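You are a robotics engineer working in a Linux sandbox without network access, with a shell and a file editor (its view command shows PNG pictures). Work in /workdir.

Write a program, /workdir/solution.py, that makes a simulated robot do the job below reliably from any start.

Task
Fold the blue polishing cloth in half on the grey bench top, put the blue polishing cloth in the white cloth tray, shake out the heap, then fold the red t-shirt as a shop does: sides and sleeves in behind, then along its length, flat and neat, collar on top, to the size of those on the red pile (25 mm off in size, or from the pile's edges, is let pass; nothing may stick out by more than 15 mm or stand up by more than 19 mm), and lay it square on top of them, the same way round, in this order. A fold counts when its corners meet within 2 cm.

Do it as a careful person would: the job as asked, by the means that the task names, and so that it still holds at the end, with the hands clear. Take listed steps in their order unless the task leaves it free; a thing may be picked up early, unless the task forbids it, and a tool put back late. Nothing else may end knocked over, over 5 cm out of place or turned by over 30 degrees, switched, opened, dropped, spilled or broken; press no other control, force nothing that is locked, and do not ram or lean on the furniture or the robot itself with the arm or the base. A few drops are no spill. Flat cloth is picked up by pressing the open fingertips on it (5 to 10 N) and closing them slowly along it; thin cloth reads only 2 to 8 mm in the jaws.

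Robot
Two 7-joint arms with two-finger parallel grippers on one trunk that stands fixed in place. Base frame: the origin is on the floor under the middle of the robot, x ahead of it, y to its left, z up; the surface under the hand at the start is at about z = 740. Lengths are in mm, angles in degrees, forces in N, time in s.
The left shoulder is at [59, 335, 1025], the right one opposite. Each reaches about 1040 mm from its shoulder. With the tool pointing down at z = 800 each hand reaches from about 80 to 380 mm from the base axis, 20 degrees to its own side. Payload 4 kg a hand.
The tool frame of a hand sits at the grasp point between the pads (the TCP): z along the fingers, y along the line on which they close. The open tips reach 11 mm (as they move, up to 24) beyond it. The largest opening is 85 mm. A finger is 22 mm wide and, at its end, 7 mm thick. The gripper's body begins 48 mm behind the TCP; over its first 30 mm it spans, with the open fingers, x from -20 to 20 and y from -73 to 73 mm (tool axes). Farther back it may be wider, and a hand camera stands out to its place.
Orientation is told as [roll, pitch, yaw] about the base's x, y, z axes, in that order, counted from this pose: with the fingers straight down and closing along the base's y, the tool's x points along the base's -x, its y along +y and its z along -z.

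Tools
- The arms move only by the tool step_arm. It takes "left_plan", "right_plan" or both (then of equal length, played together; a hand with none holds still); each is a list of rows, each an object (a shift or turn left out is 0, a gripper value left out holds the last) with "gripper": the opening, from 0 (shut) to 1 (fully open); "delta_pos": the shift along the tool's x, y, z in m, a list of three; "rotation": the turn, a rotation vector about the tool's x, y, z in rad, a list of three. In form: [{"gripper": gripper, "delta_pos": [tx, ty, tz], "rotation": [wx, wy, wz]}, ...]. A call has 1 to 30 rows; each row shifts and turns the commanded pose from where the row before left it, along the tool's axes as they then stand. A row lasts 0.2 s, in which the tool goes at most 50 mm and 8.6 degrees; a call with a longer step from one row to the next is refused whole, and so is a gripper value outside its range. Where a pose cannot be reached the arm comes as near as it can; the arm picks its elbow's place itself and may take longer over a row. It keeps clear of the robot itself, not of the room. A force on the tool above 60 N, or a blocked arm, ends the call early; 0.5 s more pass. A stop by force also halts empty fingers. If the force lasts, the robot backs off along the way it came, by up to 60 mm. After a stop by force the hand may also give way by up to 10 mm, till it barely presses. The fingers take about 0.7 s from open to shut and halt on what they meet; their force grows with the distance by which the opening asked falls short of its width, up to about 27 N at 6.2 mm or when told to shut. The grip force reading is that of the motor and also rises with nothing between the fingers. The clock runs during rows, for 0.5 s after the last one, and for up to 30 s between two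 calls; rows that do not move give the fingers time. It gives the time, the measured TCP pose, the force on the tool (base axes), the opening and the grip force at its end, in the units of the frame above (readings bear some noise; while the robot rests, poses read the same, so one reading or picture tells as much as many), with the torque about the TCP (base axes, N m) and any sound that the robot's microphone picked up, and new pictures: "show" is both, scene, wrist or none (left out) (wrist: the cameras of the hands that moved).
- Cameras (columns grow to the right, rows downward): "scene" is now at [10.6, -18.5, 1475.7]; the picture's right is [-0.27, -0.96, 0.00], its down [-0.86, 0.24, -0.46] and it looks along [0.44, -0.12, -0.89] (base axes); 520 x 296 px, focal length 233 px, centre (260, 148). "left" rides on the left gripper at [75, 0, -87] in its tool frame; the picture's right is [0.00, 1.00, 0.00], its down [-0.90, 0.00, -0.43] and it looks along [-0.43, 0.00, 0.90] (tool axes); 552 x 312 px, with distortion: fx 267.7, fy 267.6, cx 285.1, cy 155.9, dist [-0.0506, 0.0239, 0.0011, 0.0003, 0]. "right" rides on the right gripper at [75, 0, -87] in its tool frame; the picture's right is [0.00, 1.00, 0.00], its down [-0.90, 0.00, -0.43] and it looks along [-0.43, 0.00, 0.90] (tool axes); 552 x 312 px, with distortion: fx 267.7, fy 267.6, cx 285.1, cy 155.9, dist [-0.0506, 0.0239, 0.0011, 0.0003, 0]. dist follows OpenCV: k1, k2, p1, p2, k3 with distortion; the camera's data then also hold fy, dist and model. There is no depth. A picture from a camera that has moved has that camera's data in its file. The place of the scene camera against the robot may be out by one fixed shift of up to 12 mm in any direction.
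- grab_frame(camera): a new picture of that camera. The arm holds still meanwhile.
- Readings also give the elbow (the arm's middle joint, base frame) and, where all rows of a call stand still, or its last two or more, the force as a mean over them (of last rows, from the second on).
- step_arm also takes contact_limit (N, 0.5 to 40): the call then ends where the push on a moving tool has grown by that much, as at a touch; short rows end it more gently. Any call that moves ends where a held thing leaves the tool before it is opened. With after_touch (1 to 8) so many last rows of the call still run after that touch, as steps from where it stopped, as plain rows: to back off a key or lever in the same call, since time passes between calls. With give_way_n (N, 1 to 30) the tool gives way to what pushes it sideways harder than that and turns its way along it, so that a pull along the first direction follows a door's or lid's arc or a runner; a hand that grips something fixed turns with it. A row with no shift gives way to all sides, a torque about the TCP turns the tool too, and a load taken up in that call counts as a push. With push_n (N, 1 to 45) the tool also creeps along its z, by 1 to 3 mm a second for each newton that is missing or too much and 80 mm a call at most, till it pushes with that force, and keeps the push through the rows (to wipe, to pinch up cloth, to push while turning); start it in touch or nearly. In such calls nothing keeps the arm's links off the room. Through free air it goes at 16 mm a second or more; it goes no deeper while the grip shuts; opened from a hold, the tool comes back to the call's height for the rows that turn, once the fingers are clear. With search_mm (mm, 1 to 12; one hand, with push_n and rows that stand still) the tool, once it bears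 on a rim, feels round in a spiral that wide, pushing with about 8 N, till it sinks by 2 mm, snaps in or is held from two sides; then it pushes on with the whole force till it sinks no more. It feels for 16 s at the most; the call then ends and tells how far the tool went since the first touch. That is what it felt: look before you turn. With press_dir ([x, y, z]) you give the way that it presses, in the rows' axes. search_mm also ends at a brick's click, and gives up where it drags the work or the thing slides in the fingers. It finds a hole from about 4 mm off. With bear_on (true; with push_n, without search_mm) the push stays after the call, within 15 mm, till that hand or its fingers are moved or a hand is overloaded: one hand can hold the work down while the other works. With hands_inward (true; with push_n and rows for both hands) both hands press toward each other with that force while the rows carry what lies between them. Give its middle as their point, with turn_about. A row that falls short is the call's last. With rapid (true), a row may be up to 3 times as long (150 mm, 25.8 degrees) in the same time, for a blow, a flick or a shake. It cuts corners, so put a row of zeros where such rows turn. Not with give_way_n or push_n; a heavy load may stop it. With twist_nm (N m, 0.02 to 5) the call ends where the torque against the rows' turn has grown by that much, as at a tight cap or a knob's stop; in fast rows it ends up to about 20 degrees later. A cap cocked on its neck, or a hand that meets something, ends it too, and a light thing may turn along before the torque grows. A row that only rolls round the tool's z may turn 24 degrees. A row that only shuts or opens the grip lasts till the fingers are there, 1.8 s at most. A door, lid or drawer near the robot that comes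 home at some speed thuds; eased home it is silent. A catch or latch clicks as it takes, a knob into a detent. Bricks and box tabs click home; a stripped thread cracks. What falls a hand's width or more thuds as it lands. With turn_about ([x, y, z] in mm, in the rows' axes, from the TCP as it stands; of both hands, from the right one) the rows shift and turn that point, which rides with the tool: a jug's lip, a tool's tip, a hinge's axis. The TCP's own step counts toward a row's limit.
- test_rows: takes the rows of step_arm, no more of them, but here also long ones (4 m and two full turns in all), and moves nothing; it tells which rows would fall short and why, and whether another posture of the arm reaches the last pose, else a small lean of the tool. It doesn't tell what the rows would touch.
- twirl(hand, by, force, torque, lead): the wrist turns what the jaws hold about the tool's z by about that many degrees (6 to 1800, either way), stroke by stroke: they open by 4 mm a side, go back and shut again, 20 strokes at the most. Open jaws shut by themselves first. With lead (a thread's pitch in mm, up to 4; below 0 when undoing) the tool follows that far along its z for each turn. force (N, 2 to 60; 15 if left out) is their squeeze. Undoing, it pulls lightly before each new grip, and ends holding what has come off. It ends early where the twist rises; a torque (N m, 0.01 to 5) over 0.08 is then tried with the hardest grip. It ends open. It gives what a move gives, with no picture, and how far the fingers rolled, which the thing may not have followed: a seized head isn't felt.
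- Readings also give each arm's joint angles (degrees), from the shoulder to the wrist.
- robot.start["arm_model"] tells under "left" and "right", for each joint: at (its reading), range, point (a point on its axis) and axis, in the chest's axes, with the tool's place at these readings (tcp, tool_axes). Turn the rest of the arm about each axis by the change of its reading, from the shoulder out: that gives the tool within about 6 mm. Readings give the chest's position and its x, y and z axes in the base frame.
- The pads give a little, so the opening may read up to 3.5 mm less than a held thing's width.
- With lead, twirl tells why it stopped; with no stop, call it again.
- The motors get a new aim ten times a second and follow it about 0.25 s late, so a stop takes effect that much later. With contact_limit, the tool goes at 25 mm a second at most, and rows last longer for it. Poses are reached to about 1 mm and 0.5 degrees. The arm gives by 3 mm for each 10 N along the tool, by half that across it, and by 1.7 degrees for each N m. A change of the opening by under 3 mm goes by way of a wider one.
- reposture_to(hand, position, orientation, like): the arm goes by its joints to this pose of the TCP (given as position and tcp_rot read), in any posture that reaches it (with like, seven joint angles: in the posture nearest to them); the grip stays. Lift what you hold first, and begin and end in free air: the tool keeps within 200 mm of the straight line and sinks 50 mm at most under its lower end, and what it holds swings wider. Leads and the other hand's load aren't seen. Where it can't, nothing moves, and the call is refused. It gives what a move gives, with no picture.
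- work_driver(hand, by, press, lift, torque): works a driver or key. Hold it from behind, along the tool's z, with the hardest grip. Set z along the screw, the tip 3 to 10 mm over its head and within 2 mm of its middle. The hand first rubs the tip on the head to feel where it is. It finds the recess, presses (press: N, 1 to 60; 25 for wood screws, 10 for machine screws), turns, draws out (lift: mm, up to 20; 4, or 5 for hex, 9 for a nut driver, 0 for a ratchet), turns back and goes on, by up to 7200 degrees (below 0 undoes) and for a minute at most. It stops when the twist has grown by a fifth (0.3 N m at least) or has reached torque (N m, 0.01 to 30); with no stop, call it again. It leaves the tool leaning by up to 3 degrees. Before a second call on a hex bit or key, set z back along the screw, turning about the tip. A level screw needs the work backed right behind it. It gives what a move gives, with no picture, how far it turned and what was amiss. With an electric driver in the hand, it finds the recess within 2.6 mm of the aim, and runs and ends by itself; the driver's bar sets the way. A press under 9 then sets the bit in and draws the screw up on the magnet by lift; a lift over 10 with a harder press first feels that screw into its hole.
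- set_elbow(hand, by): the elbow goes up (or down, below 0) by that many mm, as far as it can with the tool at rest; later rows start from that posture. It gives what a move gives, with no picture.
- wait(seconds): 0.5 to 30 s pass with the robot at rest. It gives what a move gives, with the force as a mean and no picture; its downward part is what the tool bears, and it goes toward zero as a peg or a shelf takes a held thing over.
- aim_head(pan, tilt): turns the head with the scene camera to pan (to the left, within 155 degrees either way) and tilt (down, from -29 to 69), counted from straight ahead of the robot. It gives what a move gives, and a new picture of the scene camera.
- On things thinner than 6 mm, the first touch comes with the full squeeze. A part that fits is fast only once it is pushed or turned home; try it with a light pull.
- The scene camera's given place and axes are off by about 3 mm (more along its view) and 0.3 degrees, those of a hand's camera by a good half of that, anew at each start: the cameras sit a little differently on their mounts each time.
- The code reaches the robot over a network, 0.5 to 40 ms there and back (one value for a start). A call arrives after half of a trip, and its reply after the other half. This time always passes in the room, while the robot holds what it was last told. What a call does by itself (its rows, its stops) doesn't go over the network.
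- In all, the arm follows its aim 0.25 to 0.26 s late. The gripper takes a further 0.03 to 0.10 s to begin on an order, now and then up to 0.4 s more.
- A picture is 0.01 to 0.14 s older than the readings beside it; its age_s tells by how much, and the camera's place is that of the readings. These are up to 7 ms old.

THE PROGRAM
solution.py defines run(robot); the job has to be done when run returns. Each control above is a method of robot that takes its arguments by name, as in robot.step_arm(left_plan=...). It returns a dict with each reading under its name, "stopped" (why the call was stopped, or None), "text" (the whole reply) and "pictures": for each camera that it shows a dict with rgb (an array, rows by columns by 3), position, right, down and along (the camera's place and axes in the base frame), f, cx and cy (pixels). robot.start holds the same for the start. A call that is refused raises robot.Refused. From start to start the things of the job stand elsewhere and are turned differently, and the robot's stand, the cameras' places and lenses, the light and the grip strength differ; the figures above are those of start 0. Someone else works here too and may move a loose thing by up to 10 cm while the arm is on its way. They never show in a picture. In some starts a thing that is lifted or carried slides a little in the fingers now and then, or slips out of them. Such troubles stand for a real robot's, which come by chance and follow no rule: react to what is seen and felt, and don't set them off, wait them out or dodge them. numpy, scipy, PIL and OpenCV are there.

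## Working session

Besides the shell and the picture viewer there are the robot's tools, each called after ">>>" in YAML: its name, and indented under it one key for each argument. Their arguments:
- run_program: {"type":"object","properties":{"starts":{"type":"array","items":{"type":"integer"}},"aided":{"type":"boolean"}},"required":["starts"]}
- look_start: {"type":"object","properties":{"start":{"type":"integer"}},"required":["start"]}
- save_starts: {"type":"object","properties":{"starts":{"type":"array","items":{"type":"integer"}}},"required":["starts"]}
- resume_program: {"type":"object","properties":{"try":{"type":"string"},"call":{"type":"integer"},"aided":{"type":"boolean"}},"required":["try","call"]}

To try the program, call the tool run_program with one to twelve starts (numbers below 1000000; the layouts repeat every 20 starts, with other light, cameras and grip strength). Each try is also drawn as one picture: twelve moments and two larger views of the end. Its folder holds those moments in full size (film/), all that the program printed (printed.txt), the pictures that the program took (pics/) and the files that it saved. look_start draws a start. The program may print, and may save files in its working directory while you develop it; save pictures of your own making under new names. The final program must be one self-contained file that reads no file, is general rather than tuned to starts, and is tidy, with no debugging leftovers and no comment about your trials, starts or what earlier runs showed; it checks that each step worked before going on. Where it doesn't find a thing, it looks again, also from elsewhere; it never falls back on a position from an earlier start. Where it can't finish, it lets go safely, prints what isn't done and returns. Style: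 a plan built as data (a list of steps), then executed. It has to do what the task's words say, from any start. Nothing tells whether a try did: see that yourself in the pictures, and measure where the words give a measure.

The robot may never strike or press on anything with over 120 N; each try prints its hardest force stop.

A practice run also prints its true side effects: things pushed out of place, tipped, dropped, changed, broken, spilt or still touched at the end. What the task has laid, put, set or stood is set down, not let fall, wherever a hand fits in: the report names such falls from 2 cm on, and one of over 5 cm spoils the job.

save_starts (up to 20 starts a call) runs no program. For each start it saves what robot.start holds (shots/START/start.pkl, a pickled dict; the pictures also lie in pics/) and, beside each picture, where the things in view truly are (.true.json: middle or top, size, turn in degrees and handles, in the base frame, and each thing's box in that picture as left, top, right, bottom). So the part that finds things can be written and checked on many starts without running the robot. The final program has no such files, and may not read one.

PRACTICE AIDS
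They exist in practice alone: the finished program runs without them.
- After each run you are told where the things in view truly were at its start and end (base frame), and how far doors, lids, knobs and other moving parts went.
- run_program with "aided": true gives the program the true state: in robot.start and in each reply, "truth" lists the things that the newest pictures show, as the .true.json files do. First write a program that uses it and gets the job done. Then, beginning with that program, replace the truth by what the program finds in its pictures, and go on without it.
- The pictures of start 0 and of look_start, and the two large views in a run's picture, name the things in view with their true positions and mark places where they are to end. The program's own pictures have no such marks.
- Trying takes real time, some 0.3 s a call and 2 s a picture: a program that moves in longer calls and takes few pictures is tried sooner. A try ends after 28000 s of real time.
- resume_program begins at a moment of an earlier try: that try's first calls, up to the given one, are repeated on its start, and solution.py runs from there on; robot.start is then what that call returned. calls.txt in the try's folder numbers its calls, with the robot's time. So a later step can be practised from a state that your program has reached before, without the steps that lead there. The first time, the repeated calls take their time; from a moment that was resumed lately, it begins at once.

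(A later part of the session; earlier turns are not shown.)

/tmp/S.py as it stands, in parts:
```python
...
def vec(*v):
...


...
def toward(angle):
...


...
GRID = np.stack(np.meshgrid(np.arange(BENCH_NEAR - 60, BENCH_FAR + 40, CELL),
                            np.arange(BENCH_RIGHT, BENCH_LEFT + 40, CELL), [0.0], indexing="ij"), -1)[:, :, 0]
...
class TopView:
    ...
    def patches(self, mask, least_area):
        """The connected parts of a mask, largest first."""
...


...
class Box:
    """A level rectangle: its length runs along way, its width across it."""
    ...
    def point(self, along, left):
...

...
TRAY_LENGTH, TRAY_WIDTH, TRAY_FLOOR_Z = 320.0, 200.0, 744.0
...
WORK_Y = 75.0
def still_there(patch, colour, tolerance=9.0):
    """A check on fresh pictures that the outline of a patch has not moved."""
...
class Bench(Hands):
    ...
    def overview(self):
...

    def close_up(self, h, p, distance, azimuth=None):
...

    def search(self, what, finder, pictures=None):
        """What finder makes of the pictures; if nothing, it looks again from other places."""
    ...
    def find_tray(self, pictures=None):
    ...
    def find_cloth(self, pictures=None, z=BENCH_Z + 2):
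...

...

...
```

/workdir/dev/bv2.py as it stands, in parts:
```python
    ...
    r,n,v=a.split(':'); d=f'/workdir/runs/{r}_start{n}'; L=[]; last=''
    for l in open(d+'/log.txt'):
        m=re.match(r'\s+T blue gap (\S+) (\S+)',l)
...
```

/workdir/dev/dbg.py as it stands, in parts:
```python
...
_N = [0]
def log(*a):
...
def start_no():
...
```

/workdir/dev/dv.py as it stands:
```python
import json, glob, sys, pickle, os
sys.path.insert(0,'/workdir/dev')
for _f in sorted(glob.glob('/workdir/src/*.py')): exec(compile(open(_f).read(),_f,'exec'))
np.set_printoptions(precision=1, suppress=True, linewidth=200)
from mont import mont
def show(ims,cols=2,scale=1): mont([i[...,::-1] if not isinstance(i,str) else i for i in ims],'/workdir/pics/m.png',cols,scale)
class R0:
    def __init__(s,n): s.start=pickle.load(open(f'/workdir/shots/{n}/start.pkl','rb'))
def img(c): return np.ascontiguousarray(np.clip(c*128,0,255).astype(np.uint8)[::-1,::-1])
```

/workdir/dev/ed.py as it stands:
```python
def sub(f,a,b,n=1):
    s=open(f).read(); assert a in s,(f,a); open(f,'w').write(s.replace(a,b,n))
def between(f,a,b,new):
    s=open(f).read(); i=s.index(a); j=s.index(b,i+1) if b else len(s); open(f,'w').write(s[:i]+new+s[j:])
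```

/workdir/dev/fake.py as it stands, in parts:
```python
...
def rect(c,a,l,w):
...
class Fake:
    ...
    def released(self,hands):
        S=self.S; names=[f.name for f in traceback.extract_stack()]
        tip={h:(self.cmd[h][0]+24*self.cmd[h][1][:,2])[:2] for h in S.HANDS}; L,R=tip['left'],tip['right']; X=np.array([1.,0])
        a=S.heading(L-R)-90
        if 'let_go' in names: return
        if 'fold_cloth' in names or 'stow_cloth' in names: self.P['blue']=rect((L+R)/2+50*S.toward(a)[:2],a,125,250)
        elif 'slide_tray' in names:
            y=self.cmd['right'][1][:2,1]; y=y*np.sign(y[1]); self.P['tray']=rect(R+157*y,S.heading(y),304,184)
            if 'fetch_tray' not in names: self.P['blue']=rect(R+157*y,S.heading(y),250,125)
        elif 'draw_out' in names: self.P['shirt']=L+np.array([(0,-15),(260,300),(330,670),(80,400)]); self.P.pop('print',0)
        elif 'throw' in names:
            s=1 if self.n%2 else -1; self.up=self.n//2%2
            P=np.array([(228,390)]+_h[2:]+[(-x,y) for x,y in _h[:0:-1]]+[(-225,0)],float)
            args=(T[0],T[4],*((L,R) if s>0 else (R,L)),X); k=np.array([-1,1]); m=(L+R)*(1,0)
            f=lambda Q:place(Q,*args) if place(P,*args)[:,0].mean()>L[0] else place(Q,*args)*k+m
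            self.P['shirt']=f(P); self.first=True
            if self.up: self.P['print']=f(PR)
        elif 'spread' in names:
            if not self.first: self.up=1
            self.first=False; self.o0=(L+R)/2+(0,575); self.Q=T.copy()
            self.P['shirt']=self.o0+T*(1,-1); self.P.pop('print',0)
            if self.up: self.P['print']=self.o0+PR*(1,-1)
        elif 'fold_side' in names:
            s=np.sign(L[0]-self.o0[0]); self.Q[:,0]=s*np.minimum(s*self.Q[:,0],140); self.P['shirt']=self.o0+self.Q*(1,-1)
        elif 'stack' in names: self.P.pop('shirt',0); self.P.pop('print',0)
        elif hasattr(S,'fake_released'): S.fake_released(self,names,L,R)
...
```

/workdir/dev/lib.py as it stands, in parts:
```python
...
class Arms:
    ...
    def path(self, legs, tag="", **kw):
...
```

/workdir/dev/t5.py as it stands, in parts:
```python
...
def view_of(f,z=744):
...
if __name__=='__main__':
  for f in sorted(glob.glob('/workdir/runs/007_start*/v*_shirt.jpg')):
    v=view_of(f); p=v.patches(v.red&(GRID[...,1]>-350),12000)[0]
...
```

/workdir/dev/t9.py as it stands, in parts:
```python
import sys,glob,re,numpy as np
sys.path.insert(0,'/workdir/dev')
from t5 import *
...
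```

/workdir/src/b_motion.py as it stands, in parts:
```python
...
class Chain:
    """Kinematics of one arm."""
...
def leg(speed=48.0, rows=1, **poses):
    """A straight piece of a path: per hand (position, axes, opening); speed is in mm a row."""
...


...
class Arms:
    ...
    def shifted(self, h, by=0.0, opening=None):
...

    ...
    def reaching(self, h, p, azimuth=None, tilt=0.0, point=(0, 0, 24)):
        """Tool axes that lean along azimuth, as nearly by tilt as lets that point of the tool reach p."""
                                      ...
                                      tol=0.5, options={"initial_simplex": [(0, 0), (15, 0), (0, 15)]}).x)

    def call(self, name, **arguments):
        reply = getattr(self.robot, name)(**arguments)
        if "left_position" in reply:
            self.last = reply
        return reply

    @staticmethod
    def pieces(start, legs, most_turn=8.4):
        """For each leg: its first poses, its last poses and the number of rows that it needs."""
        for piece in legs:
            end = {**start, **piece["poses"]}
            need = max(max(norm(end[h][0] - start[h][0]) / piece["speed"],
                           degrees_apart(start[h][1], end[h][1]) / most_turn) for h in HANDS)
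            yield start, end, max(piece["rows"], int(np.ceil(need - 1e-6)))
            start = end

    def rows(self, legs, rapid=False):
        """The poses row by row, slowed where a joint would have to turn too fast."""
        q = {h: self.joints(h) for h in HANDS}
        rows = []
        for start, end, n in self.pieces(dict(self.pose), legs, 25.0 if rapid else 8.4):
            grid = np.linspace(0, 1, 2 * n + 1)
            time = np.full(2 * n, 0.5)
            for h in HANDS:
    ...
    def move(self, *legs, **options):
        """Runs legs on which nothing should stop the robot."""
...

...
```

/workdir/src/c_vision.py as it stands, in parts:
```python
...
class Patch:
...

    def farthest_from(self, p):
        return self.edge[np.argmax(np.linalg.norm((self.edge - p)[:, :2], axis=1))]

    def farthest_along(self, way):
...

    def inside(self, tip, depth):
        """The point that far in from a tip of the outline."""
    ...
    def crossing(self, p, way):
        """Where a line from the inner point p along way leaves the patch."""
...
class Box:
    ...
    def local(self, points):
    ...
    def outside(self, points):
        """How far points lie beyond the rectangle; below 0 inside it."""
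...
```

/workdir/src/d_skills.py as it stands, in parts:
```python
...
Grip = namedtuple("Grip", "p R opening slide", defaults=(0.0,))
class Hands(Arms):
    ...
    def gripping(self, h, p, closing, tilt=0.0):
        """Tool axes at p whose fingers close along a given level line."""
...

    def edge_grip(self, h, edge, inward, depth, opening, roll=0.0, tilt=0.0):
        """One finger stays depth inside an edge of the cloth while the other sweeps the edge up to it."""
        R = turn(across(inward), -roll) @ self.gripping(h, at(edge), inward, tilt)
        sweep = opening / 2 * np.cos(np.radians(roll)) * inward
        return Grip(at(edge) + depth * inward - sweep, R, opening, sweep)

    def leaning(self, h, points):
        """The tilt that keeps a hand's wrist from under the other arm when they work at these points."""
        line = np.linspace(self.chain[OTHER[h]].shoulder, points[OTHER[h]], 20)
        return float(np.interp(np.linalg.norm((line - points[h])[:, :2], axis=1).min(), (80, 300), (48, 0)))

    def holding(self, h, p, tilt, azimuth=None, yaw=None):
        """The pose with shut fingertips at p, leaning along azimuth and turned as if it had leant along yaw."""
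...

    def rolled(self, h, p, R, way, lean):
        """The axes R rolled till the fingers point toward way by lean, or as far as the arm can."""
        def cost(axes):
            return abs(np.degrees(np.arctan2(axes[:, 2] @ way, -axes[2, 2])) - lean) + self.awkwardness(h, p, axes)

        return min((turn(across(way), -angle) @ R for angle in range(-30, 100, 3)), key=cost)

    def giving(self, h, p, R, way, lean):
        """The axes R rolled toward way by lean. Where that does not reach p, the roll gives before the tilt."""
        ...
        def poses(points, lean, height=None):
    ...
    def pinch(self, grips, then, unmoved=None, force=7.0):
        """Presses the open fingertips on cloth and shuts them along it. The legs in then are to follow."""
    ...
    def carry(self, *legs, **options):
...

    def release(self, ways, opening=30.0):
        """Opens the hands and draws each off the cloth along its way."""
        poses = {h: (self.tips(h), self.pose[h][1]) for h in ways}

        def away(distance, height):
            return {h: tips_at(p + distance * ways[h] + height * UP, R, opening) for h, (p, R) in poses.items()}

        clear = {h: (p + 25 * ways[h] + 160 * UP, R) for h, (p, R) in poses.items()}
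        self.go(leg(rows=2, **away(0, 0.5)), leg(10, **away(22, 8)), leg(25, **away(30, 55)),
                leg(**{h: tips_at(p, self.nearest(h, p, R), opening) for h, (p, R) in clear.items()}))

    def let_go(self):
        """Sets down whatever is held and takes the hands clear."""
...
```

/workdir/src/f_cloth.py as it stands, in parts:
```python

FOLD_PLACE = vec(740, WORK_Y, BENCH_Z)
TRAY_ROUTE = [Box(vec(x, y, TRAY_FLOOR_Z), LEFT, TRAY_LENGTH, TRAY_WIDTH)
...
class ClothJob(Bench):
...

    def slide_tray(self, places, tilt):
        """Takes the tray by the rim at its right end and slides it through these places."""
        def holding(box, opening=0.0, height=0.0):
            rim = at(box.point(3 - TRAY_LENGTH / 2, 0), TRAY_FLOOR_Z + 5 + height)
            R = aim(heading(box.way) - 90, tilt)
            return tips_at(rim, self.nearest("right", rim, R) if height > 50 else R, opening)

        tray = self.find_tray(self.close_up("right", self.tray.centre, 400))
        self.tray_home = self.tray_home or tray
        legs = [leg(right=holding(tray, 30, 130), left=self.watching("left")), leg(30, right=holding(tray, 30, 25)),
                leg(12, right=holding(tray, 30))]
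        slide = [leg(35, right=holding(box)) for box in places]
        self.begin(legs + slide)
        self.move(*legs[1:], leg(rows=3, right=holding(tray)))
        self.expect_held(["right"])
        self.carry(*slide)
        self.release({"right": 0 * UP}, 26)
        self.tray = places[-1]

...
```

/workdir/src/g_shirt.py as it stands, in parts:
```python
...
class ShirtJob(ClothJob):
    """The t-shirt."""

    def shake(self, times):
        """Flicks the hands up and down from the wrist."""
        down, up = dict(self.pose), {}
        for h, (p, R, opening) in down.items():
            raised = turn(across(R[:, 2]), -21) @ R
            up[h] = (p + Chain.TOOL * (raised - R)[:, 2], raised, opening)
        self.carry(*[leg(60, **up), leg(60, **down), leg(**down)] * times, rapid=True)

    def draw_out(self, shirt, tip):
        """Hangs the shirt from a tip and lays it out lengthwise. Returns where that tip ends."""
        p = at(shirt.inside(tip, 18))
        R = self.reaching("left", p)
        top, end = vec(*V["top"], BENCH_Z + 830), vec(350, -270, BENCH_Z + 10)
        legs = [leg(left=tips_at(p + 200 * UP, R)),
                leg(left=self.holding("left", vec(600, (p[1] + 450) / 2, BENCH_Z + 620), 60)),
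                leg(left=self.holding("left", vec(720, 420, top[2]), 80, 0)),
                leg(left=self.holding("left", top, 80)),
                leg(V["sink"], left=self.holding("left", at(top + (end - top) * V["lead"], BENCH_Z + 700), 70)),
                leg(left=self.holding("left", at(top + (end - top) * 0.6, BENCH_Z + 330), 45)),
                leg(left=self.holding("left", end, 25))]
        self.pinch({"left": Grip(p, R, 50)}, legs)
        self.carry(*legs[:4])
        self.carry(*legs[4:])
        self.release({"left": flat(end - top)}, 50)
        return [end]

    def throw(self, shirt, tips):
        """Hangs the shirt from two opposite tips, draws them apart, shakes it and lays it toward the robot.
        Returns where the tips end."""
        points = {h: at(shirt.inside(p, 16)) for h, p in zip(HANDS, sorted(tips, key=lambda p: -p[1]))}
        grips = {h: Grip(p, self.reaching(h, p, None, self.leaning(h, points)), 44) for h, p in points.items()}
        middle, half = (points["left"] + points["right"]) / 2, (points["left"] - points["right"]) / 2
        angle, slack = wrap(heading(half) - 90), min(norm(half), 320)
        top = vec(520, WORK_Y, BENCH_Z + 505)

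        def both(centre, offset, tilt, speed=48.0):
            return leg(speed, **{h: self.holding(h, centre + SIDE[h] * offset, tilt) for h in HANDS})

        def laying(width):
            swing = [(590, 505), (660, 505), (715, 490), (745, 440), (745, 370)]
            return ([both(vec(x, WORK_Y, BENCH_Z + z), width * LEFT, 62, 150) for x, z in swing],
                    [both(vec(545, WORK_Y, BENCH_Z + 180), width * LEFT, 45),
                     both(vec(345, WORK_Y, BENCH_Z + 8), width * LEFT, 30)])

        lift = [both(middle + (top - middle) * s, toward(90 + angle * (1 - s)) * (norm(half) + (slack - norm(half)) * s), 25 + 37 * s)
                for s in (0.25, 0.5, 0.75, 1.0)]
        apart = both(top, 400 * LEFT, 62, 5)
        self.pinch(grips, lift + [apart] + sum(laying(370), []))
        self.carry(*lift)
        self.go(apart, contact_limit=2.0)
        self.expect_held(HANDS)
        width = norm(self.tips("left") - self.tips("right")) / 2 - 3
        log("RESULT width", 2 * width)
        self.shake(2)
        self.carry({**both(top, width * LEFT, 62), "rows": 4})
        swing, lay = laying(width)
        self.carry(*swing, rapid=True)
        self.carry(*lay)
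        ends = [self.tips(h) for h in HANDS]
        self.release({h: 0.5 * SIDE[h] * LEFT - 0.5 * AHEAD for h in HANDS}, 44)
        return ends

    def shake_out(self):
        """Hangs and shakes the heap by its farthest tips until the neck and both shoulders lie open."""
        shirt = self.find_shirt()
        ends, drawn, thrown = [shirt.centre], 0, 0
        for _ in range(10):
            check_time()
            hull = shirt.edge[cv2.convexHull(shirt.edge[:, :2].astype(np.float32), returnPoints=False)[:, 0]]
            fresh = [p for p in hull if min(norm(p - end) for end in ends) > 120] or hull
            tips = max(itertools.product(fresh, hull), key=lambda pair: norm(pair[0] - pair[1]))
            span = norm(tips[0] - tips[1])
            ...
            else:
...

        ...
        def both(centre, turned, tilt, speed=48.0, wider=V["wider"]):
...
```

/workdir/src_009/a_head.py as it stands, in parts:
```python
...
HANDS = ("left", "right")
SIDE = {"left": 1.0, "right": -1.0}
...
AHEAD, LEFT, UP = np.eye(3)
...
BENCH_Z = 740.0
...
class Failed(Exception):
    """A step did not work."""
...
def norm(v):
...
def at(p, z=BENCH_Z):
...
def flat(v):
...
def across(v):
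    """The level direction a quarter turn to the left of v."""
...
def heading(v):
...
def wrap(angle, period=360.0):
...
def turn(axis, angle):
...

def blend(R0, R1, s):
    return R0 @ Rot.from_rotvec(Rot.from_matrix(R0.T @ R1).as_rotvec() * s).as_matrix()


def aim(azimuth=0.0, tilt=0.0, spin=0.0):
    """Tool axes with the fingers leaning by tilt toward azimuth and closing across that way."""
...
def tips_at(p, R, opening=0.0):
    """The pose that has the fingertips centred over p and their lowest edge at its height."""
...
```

View /workdir/pics/m.png

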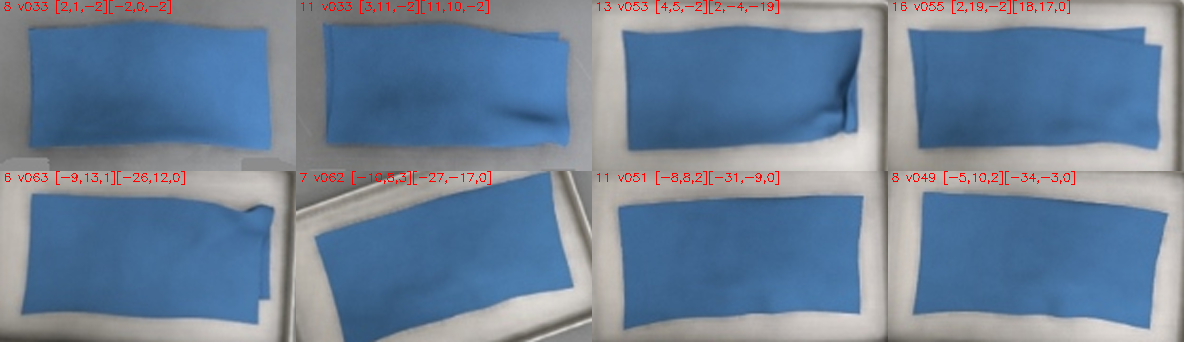

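```bash
cd /workdir; cat > dev/t10.py <<'E'
from t5 import *
import re
for d in sorted(glob.glob('/workdir/runs/009_start[0-7]'))+sorted(glob.glob('/workdir/runs/012_start*')):
    f=sorted(glob.glob(d+'/v*_shirt.jpg'))[0]; v=view_of(f); p=v.patches(v.red&(GRID[...,1]>-330),12000)[0]
    t=[l for l in open(d+'/log.txt') if 'T white' in l][0]; m=re.search(r'tray (\S+) (\S+)',t); c=eval(m[1]); b=Box(vec(*c),toward(float(m[2])),320,200)
    C=np.array([b.point(i*160,j*100) for i in(1,-1) for j in (1,-1)])
    print(d[-7:],'heap xmax',p.edge[:,0].max(),'ymax',p.edge[:,1].max(),'xmax(y>-90)',p.edge[p.edge[:,1]>-90,0].max(initial=0),'tray',m[1],m[2],'xmax',round(C[:,0].max()))
E
cd dev; python t10.py
```

```text
_start0 heap xmax 576.0 ymax 4.0 xmax(y>-90) 554.0 tray [427,221,752] -101.0 xmax 556
_start1 heap xmax 572.0 ymax 0.0 xmax(y>-90) 546.0 tray [368,218,752] -76.0 xmax 504
_start2 heap xmax 564.0 ymax -14.0 xmax(y>-90) 564.0 tray [421,247,752] -107.0 xmax 563
_start3 heap xmax 572.0 ymax 0.0 xmax(y>-90) 550.0 tray [418,247,752] -80.0 xmax 544
_start4 heap xmax 558.0 ymax -2.0 xmax(y>-90) 546.0 tray [350,286,752] -81.0 xmax 474
_start5 heap xmax 576.0 ymax 2.0 xmax(y>-90) 550.0 tray [354,212,752] -93.0 xmax 462
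_start6 heap xmax 576.0 ymax -28.0 xmax(y>-90) 560.0 tray [439,267,752] -94.0 xmax 550
_start7 heap xmax 578.0 ymax -28.0 xmax(y>-90) 564.0 tray [414,218,752] -70.0 xmax 563
start10 heap xmax 584.0 ymax 14.0 xmax(y>-90) 584.0 tray [400,196,752] -70.0 xmax 549
start11 heap xmax 576.0 ymax 2.0 xmax(y>-90) 568.0 tray [369,262,752] -89.0 xmax 472
start12 heap xmax 574.0 ymax 6.0 xmax(y>-90) 566.0 tray [390,195,752] -98.0 xmax 511
start13 heap xmax 570.0 ymax 6.0 xmax(y>-90) 564.0 tray [483,169,752] -91.0 xmax 586
start14 heap xmax 578.0 ymax -30.0 xmax(y>-90) 564.0 tray [472,288,752] -88.0 xmax 578
start15 heap xmax 574.0 ymax 10.0 xmax(y>-90) 568.0 tray [368,244,752] -98.0 xmax 489
start16 heap xmax 582.0 ymax 14.0 xmax(y>-90) 580.0 tray [451,261,752] -88.0 xmax 557
start17 heap xmax 582.0 ymax 16.0 xmax(y>-90) 580.0 tray [415,282,752] -109.0 xmax 562
start18 heap xmax 568.0 ymax -12.0 xmax(y>-90) 568.0 tray [364,271,752] -84.0 xmax 480
start19 heap xmax 574.0 ymax 4.0 xmax(y>-90) 564.0 tray [463,231,752] -92.0 xmax 569
_start8 heap xmax 570.0 ymax -14.0 xmax(y>-90) 570.0 tray [349,229,752] -94.0 xmax 460
_start9 heap xmax 574.0 ymax 8.0 xmax(y>-90) 568.0 tray [411,205,752] -113.0 xmax 566
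```

```bash
cd /workdir; cp -r src src_012; cat > /tmp/ed1.py <<'E'
import sys; sys.path.insert(0,'/workdir/dev')
from ed import *
f='src/d_skills.py'
between(f,'    def edge_grip(','    def leaning(','''    def edge_grip(self, h, edge, inward, depth, opening, roll):
        """One finger stays depth inside an edge of the cloth while the other sweeps the edge up to it."""
        R = self.giving(h, edge, aim(heading(inward) + 90), inward, roll)
        sweep = opening / 2 * np.cos(np.radians(roll)) * inward
        return Grip(edge + depth * inward - sweep, R, opening, sweep)

''')
sub(f,'    def rolled(','''    def stretched(self, centre, offset, tilt, speed=48.0):
        return leg(speed, **{h: self.holding(h, centre + SIDE[h] * offset, tilt) for h in HANDS})

    def lifting(self, patch, tips, top, tilt):
        """Grips at two tips of a cloth, legs that lift them to either side of top, and how far from it they end."""
        points = {h: at(patch.inside(p, 16)) for h, p in zip(HANDS, sorted(tips, key=lambda p: -p[1]))}
        grips = {h: Grip(p, self.reaching(h, p, None, self.leaning(h, points)), 44) for h, p in points.items()}
        middle, half = (points["left"] + points["right"]) / 2, (points["left"] - points["right"]) / 2
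        angle, slack = wrap(heading(half) - 90), min(norm(half), 320)
        legs = [self.stretched(mix(middle, top, s), toward(90 + angle * (1 - s)) * mix(norm(half), slack, s),
                               mix(25, tilt, s)) for s in (0.25, 0.5, 0.75, 1.0)]
        return grips, legs, slack

    def rolled(''')
sub('src/a_head.py','def blend(','''def mix(a, b, s):
    return a + (b - a) * s


def blend(''')
sub('src/c_vision.py','    def farthest_from(','''    def corners(self, tolerance):
        """The corners of the convex hull, in order round it."""
        hull = cv2.approxPolyDP(cv2.convexHull(self.edge[:, :2].astype(np.float32)), tolerance, True)
        return [at(p, self.centre[2]) for p in hull[:, 0]]

    def farthest_from(''')
f='src/g_shirt.py'
between(f,'        points = {h: at(shirt.inside(p, 16))','        self.pinch(grips, lift + [apart]','''        top = vec(520, WORK_Y, BENCH_Z + 505)

        def laying(width):
            swing = [(590, 505), (660, 505), (715, 490), (745, 440), (745, 370)]
            return ([self.stretched(vec(x, WORK_Y, BENCH_Z + z), width * LEFT, 62, 150) for x, z in swing],
                    [self.stretched(vec(545, WORK_Y, BENCH_Z + 180), width * LEFT, 45),
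                     self.stretched(vec(345, WORK_Y, BENCH_Z + 8), width * LEFT, 30)])

        grips, lift, _ = self.lifting(shirt, tips, top, 62)
        apart = self.stretched(top, 400 * LEFT, 62, 5)
''')
sub(f,'{**both(top, width * LEFT, 62), "rows": 4}','{**self.stretched(top, width * LEFT, 62), "rows": 4}')
sub(f,'hull = shirt.edge[cv2.convexHull(shirt.edge[:, :2].astype(np.float32), returnPoints=False)[:, 0]]','hull = shirt.corners(1)')
f='src/f_cloth.py'
between(f,'FOLD_PLACE =','    def slide_tray(','''CLOTH_SIZE = 250.0
FOLD_PLACE = vec(705, 60, BENCH_Z)
TRAY_ROUTE = [Box(vec(x, y, TRAY_FLOOR_Z), LEFT, TRAY_LENGTH, TRAY_WIDTH)
              for x, y in ((490, 225), (760, 200), (820, 100), (875, -100), (875, -570))]


def lies_open(cloth):
    box = cloth.box()
    return (max(abs(box.length - CLOTH_SIZE), abs(box.width - CLOTH_SIZE)) < 12
            and np.abs(box.outside(cloth.edge)).max() < 11)


def lies_halved(cloth):
    """Whether the outline is that of the cloth folded along the robot's y, corner on corner."""
    box = cloth.box()
    edge = box.local(cloth.edge)
    return (abs(box.length - CLOTH_SIZE / 2) < 11 and abs(box.width - CLOTH_SIZE) < 12
            and np.ptp(edge[edge[:, 0] > 25, 1]) < CLOTH_SIZE + 10 and np.abs(box.outside(cloth.edge)).max() < 12)


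class ClothJob(Bench):
    """The polishing cloth and its tray."""

    def inspect_cloth(self, p, distance=400):
        self.cloth = self.find_cloth(self.close_up("left", p, distance, 0))
        if norm((self.cloth.centre - p)[:2]) > 50:
            self.cloth = self.find_cloth(self.close_up("left", self.cloth.centre, 420, 0))

    def halve(self, cloth):
        """Lifts the cloth by its middle line, so that the halves hang together, and lays it down like that."""
        box = cloth.box()
        corners = [cloth.farthest_along(a * box.way + b * across(box.way)) for b in (1, -1) for a in (1, -1)]
        middles = {"left": (corners[0] + corners[1]) / 2, "right": (corners[2] + corners[3]) / 2}
        line = flat(middles["left"] - middles["right"])
        points = {h: at(p) - 20 * SIDE[h] * line for h, p in middles.items()}
        grips = {h: Grip(p, self.reaching(h, p, heading(line)), 36) for h, p in points.items()}
        half = norm(points["left"] - points["right"]) / 2
        places = {h: FOLD_PLACE + 12 * AHEAD + SIDE[h] * half * LEFT for h in HANDS}
        legs = self.laying(grips, places, -AHEAD, box.length / 2 - 18, 25)
        self.pinch(grips, legs, still_there(cloth, "blue"), 8)
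        self.carry(*legs)
        self.release({h: -0.5 * AHEAD for h in HANDS}, 24)

    def lay_by_edge(self, cloth, tips):
        top = FOLD_PLACE + vec(150, 0, 290)
        grips, legs, half = self.lifting(cloth, tips, top, 55)
        legs += [self.stretched(FOLD_PLACE + vec(x, 0, z), half * LEFT, tilt, 25)
                 for x, z, tilt in ((200, 245, 55), (-62, 8, 30))]
        self.pinch(grips, legs)
        self.carry(*legs)
        self.release({h: 0.5 * SIDE[h] * LEFT - 0.3 * AHEAD for h in HANDS}, 40)

    def lay_by_tip(self, cloth, tip):
        p = at(cloth.inside(tip, 10))
        R = self.gripping("left", p, p - tip)
        legs = [leg(left=tips_at(p + 200 * UP, R)), leg(left=self.holding("left", vec(780, 400, BENCH_Z + 400), 55))]
        lay = [leg(30, left=self.holding("left", FOLD_PLACE + vec(75, -70, 8), 30))]
        self.pinch({"left": Grip(p, R, 32)}, legs + lay)
        self.carry(*legs)
        self.shake(["left"])
        self.carry(*lay)
        self.release({"left": -LEFT}, 40)

    def fold_cloth(self):
        """Folds the cloth; if it is rumpled or out of reach, it is first hung and laid open."""
        self.inspect_cloth(self.cloth.centre)
        area = 0.65 * CLOTH_SIZE ** 2
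        for _ in range(14):
            check_time()
            cloth = self.cloth
            if lies_halved(cloth) and not V.pop("again", 0):
                return
            tips = cloth.corners(9)
            ways = [flat(b - a) for a, b in zip(tips[-1:] + tips, tips)]
            flaws = [40 * abs(a @ b) + 500 * (abs(self.tray.outside(p)) < 20) for p, a, b in zip(tips, ways, ways[1:] + ways)]
            flaw, i = min((flaws[i] + flaws[i - 1] + 1.5 * abs(norm(tips[i] - tips[i - 1]) - CLOTH_SIZE), i)
                          for i in range(len(tips)))
            log("RESULT cloth", lies_open(cloth), cloth.area / 625, flaw)
            if lies_open(cloth) and 560 < cloth.centre[0] < 780:
                self.halve(cloth)
                area = 0.65 * CLOTH_SIZE ** 2
            elif flaw < 110 and cloth.area > area:
                self.lay_by_edge(cloth, (tips[i], tips[i - 1]))
                area = min(cloth.area + 3000, 0.85 * CLOTH_SIZE ** 2)
            else:
                self.lay_by_tip(cloth, max(zip(tips, flaws), key=lambda t: norm(t[0] - cloth.centre) - t[1] / 4)[0])
                area = 0
            self.inspect_cloth(FOLD_PLACE + vec(60, 0 if area else 90, 0))
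        raise Failed("the blue cloth does not come to lie folded")

    def stow_cloth(self):
        """Takes the folded cloth by its fold and lays it in the tray."""
        pictures = self.close_up("left", (self.tray.centre + self.cloth.centre) / 2, 500, 0)
        cloth, tray = self.find_cloth(pictures), self.find_tray(pictures)
        box = cloth.box()
        half = box.width / 2 - 28
        grips = {h: self.edge_grip(h, cloth.crossing(box.point(0, SIDE[h] * half), -box.way), box.way, *V["edge"][:3])
                 for h in HANDS}
        places = {h: tray.point(SIDE[h] * half, box.length / 2 - 22) for h in HANDS}
        legs = self.laying(grips, places, across(tray.way), box.length - 15, 10, 45)
        self.pinch(grips, legs, still_there(cloth, "blue"), V["edge"][3])
        log("RESULT edge", V["edge"], self.opening("left"), self.opening("right"))
        if V.pop("slip", 0):
            self.carry(legs[0])
            self.move(leg(rows=3, right=self.shifted("right", 0.0, 30)))
        self.carry(*legs)
        self.release({h: 0.4 * across(tray.way) for h in HANDS}, 20)
        self.inspect_cloth(tray.centre)
        log("RESULT stowed", lies_halved(self.cloth), tray.outside(self.cloth.edge).max())

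''')
between('src/g_shirt.py','    def shake(self','    def draw_out','')
sub('src/g_shirt.py','self.shake(2)','self.shake(HANDS)')
sub('src/d_skills.py','    def release(','''    def shake(self, hands):
        """Flicks the hands up and down from the wrist."""
        down, up = {h: self.pose[h] for h in hands}, {}
        for h, (p, R, opening) in down.items():
            raised = turn(across(R[:, 2]), -21) @ R
            up[h] = (p + Chain.TOOL * (raised - R)[:, 2], raised, opening)
        self.carry(*[leg(60, **up), leg(60, **down), leg(**down)] * 2, rapid=True)

    def release(''')
E
python /tmp/ed1.py
cat > dev/e9.py <<'E'

_v = start_no() % 12
EDGE = [(23, 42, 10, 5), (23, 42, 0, 5), (26, 48, 20, 4), (19, 36, 5, 4), (30, 26, 0, 7), (28, 44, 12, 6)]
V = {}
class Late(Exception): pass
def check_time():
    if time.time() - _T0 > 1100: raise Late()

def run(robot):
    j = ShirtJob(robot)
    j.call("aim_head", pan=-5, tilt=50)
    pictures = j.overview()
    j.find_tray(pictures); j.cloth = j.find_cloth(pictures)
    def edge(i): return lambda: V.update(edge=EDGE[(_v + i) % 6])
    def trouble(): V.update(slip=1)
    def again(): V.update(again=1)
    plan = [edge(0), j.fold_cloth, j.fetch_tray, j.stow_cloth, j.stow_cloth]
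    plan += ([trouble, j.stow_cloth] if _v < 8 else [again]) + [j.fold_cloth, edge(3), j.stow_cloth]
    i = fails = 0
    while i < len(plan) and fails < 5:
        log("STEP", plan[i].__name__, _N[0])
        try:
            plan[i]()
            i += 1
        except Late:
            return
        except Failed as e:
            log("RESULT FAILED", plan[i].__name__, e)
            j.let_go()
            fails += 1
            if plan[i] == j.stow_cloth: i += 1

def fake_released(F, names, L, R):
    import fake
    if 'lay_by_tip' in names: F.P['blue'] = L + np.array([(0, -10), (120, 170), (0, 340), (-150, 190)])
    if 'lay_by_edge' in names: F.P['blue'] = fake.rect((L + R) / 2 + (112, 0), 0, 250, 250)
E
sed -i "s/if 'fold_cloth' in names or 'stow_cloth' in names/if 'halve' in names or 'stow_cloth' in names/" dev/fake.py
dev/dry.sh e9 1 9 8 2; grep -E 'RESULT|STEP' /tmp/fake_start9/log.txt
```

```text
== 1: [84 8s t=158.2] close_ repost 7
== 9: [89 9s t=168.1] close_ repost 2
[57] shake/carry 10 | l [764,399,1164] j[-36,28,-49,82,53,30,-39] 
    ! FAST 36
== 8: [97 9s t=195.8] close_ repost 7
[63] shake/carry 10 | l [764,399,1164] j[11,21,25,84,-28,23,22] 
    ! FAST 17
== 2: [81 8s t=156.7] close_ repost 6
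STEP <lambda> 5
STEP fold_cloth 5
RESULT cloth True 102.3 1.6
STEP fetch_tray 19
STEP stow_cloth 25
RESULT edge (19, 36, 5, 4) 3.0 3.0
RESULT stowed True -10.9
STEP stow_cloth 36
RESULT edge (19, 36, 5, 4) 3.0 3.0
RESULT stowed True -21.0
STEP again 49
STEP fold_cloth 49
RESULT cloth False 50.8 3.7
RESULT cloth False 76.5 20.8
RESULT cloth True 101.6 3.0
STEP <lambda> 79
STEP stow_cloth 79
RESULT edge (23, 42, 10, 5) 3.0 3.0
RESULT stowed True -12.9
```

```bash
cd /workdir; cat > /tmp/ed2.py <<'E'
import sys; sys.path.insert(0,'/workdir/dev')
from ed import *
between('src/d_skills.py','    def shake(','    def release(','''    @staticmethod
    def shaking(poses):
        """Rapid legs that flick the hands up and down from the wrist."""
        up = {}
        for h, (p, R, opening) in poses.items():
            raised = turn(across(R[:, 2]), -21) @ R
            up[h] = (p + Chain.TOOL * (raised - R)[:, 2], raised, opening)
        return [leg(75, **up), leg(75, **poses), leg(**poses)] * 2

''')
sub('src/g_shirt.py','self.shake(HANDS)','self.carry(*self.shaking(self.pose), rapid=True)')
sub('src/f_cloth.py','''        self.pinch({"left": Grip(p, R, 32)}, legs + lay)
        self.carry(*legs)
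        self.shake(["left"])
''','''        shake = self.shaking(legs[-1]["poses"])
        self.pinch({"left": Grip(p, R, 32)}, legs + shake + lay)
        self.carry(*legs)
        self.carry(*shake, rapid=True)
''')
E
python /tmp/ed2.py; dev/dry.sh e9 9 8
```

```text
== 9: [91 9s t=172.1] close_ repost 4
== 8: [99 9s t=201.0] close_ repost 8
```

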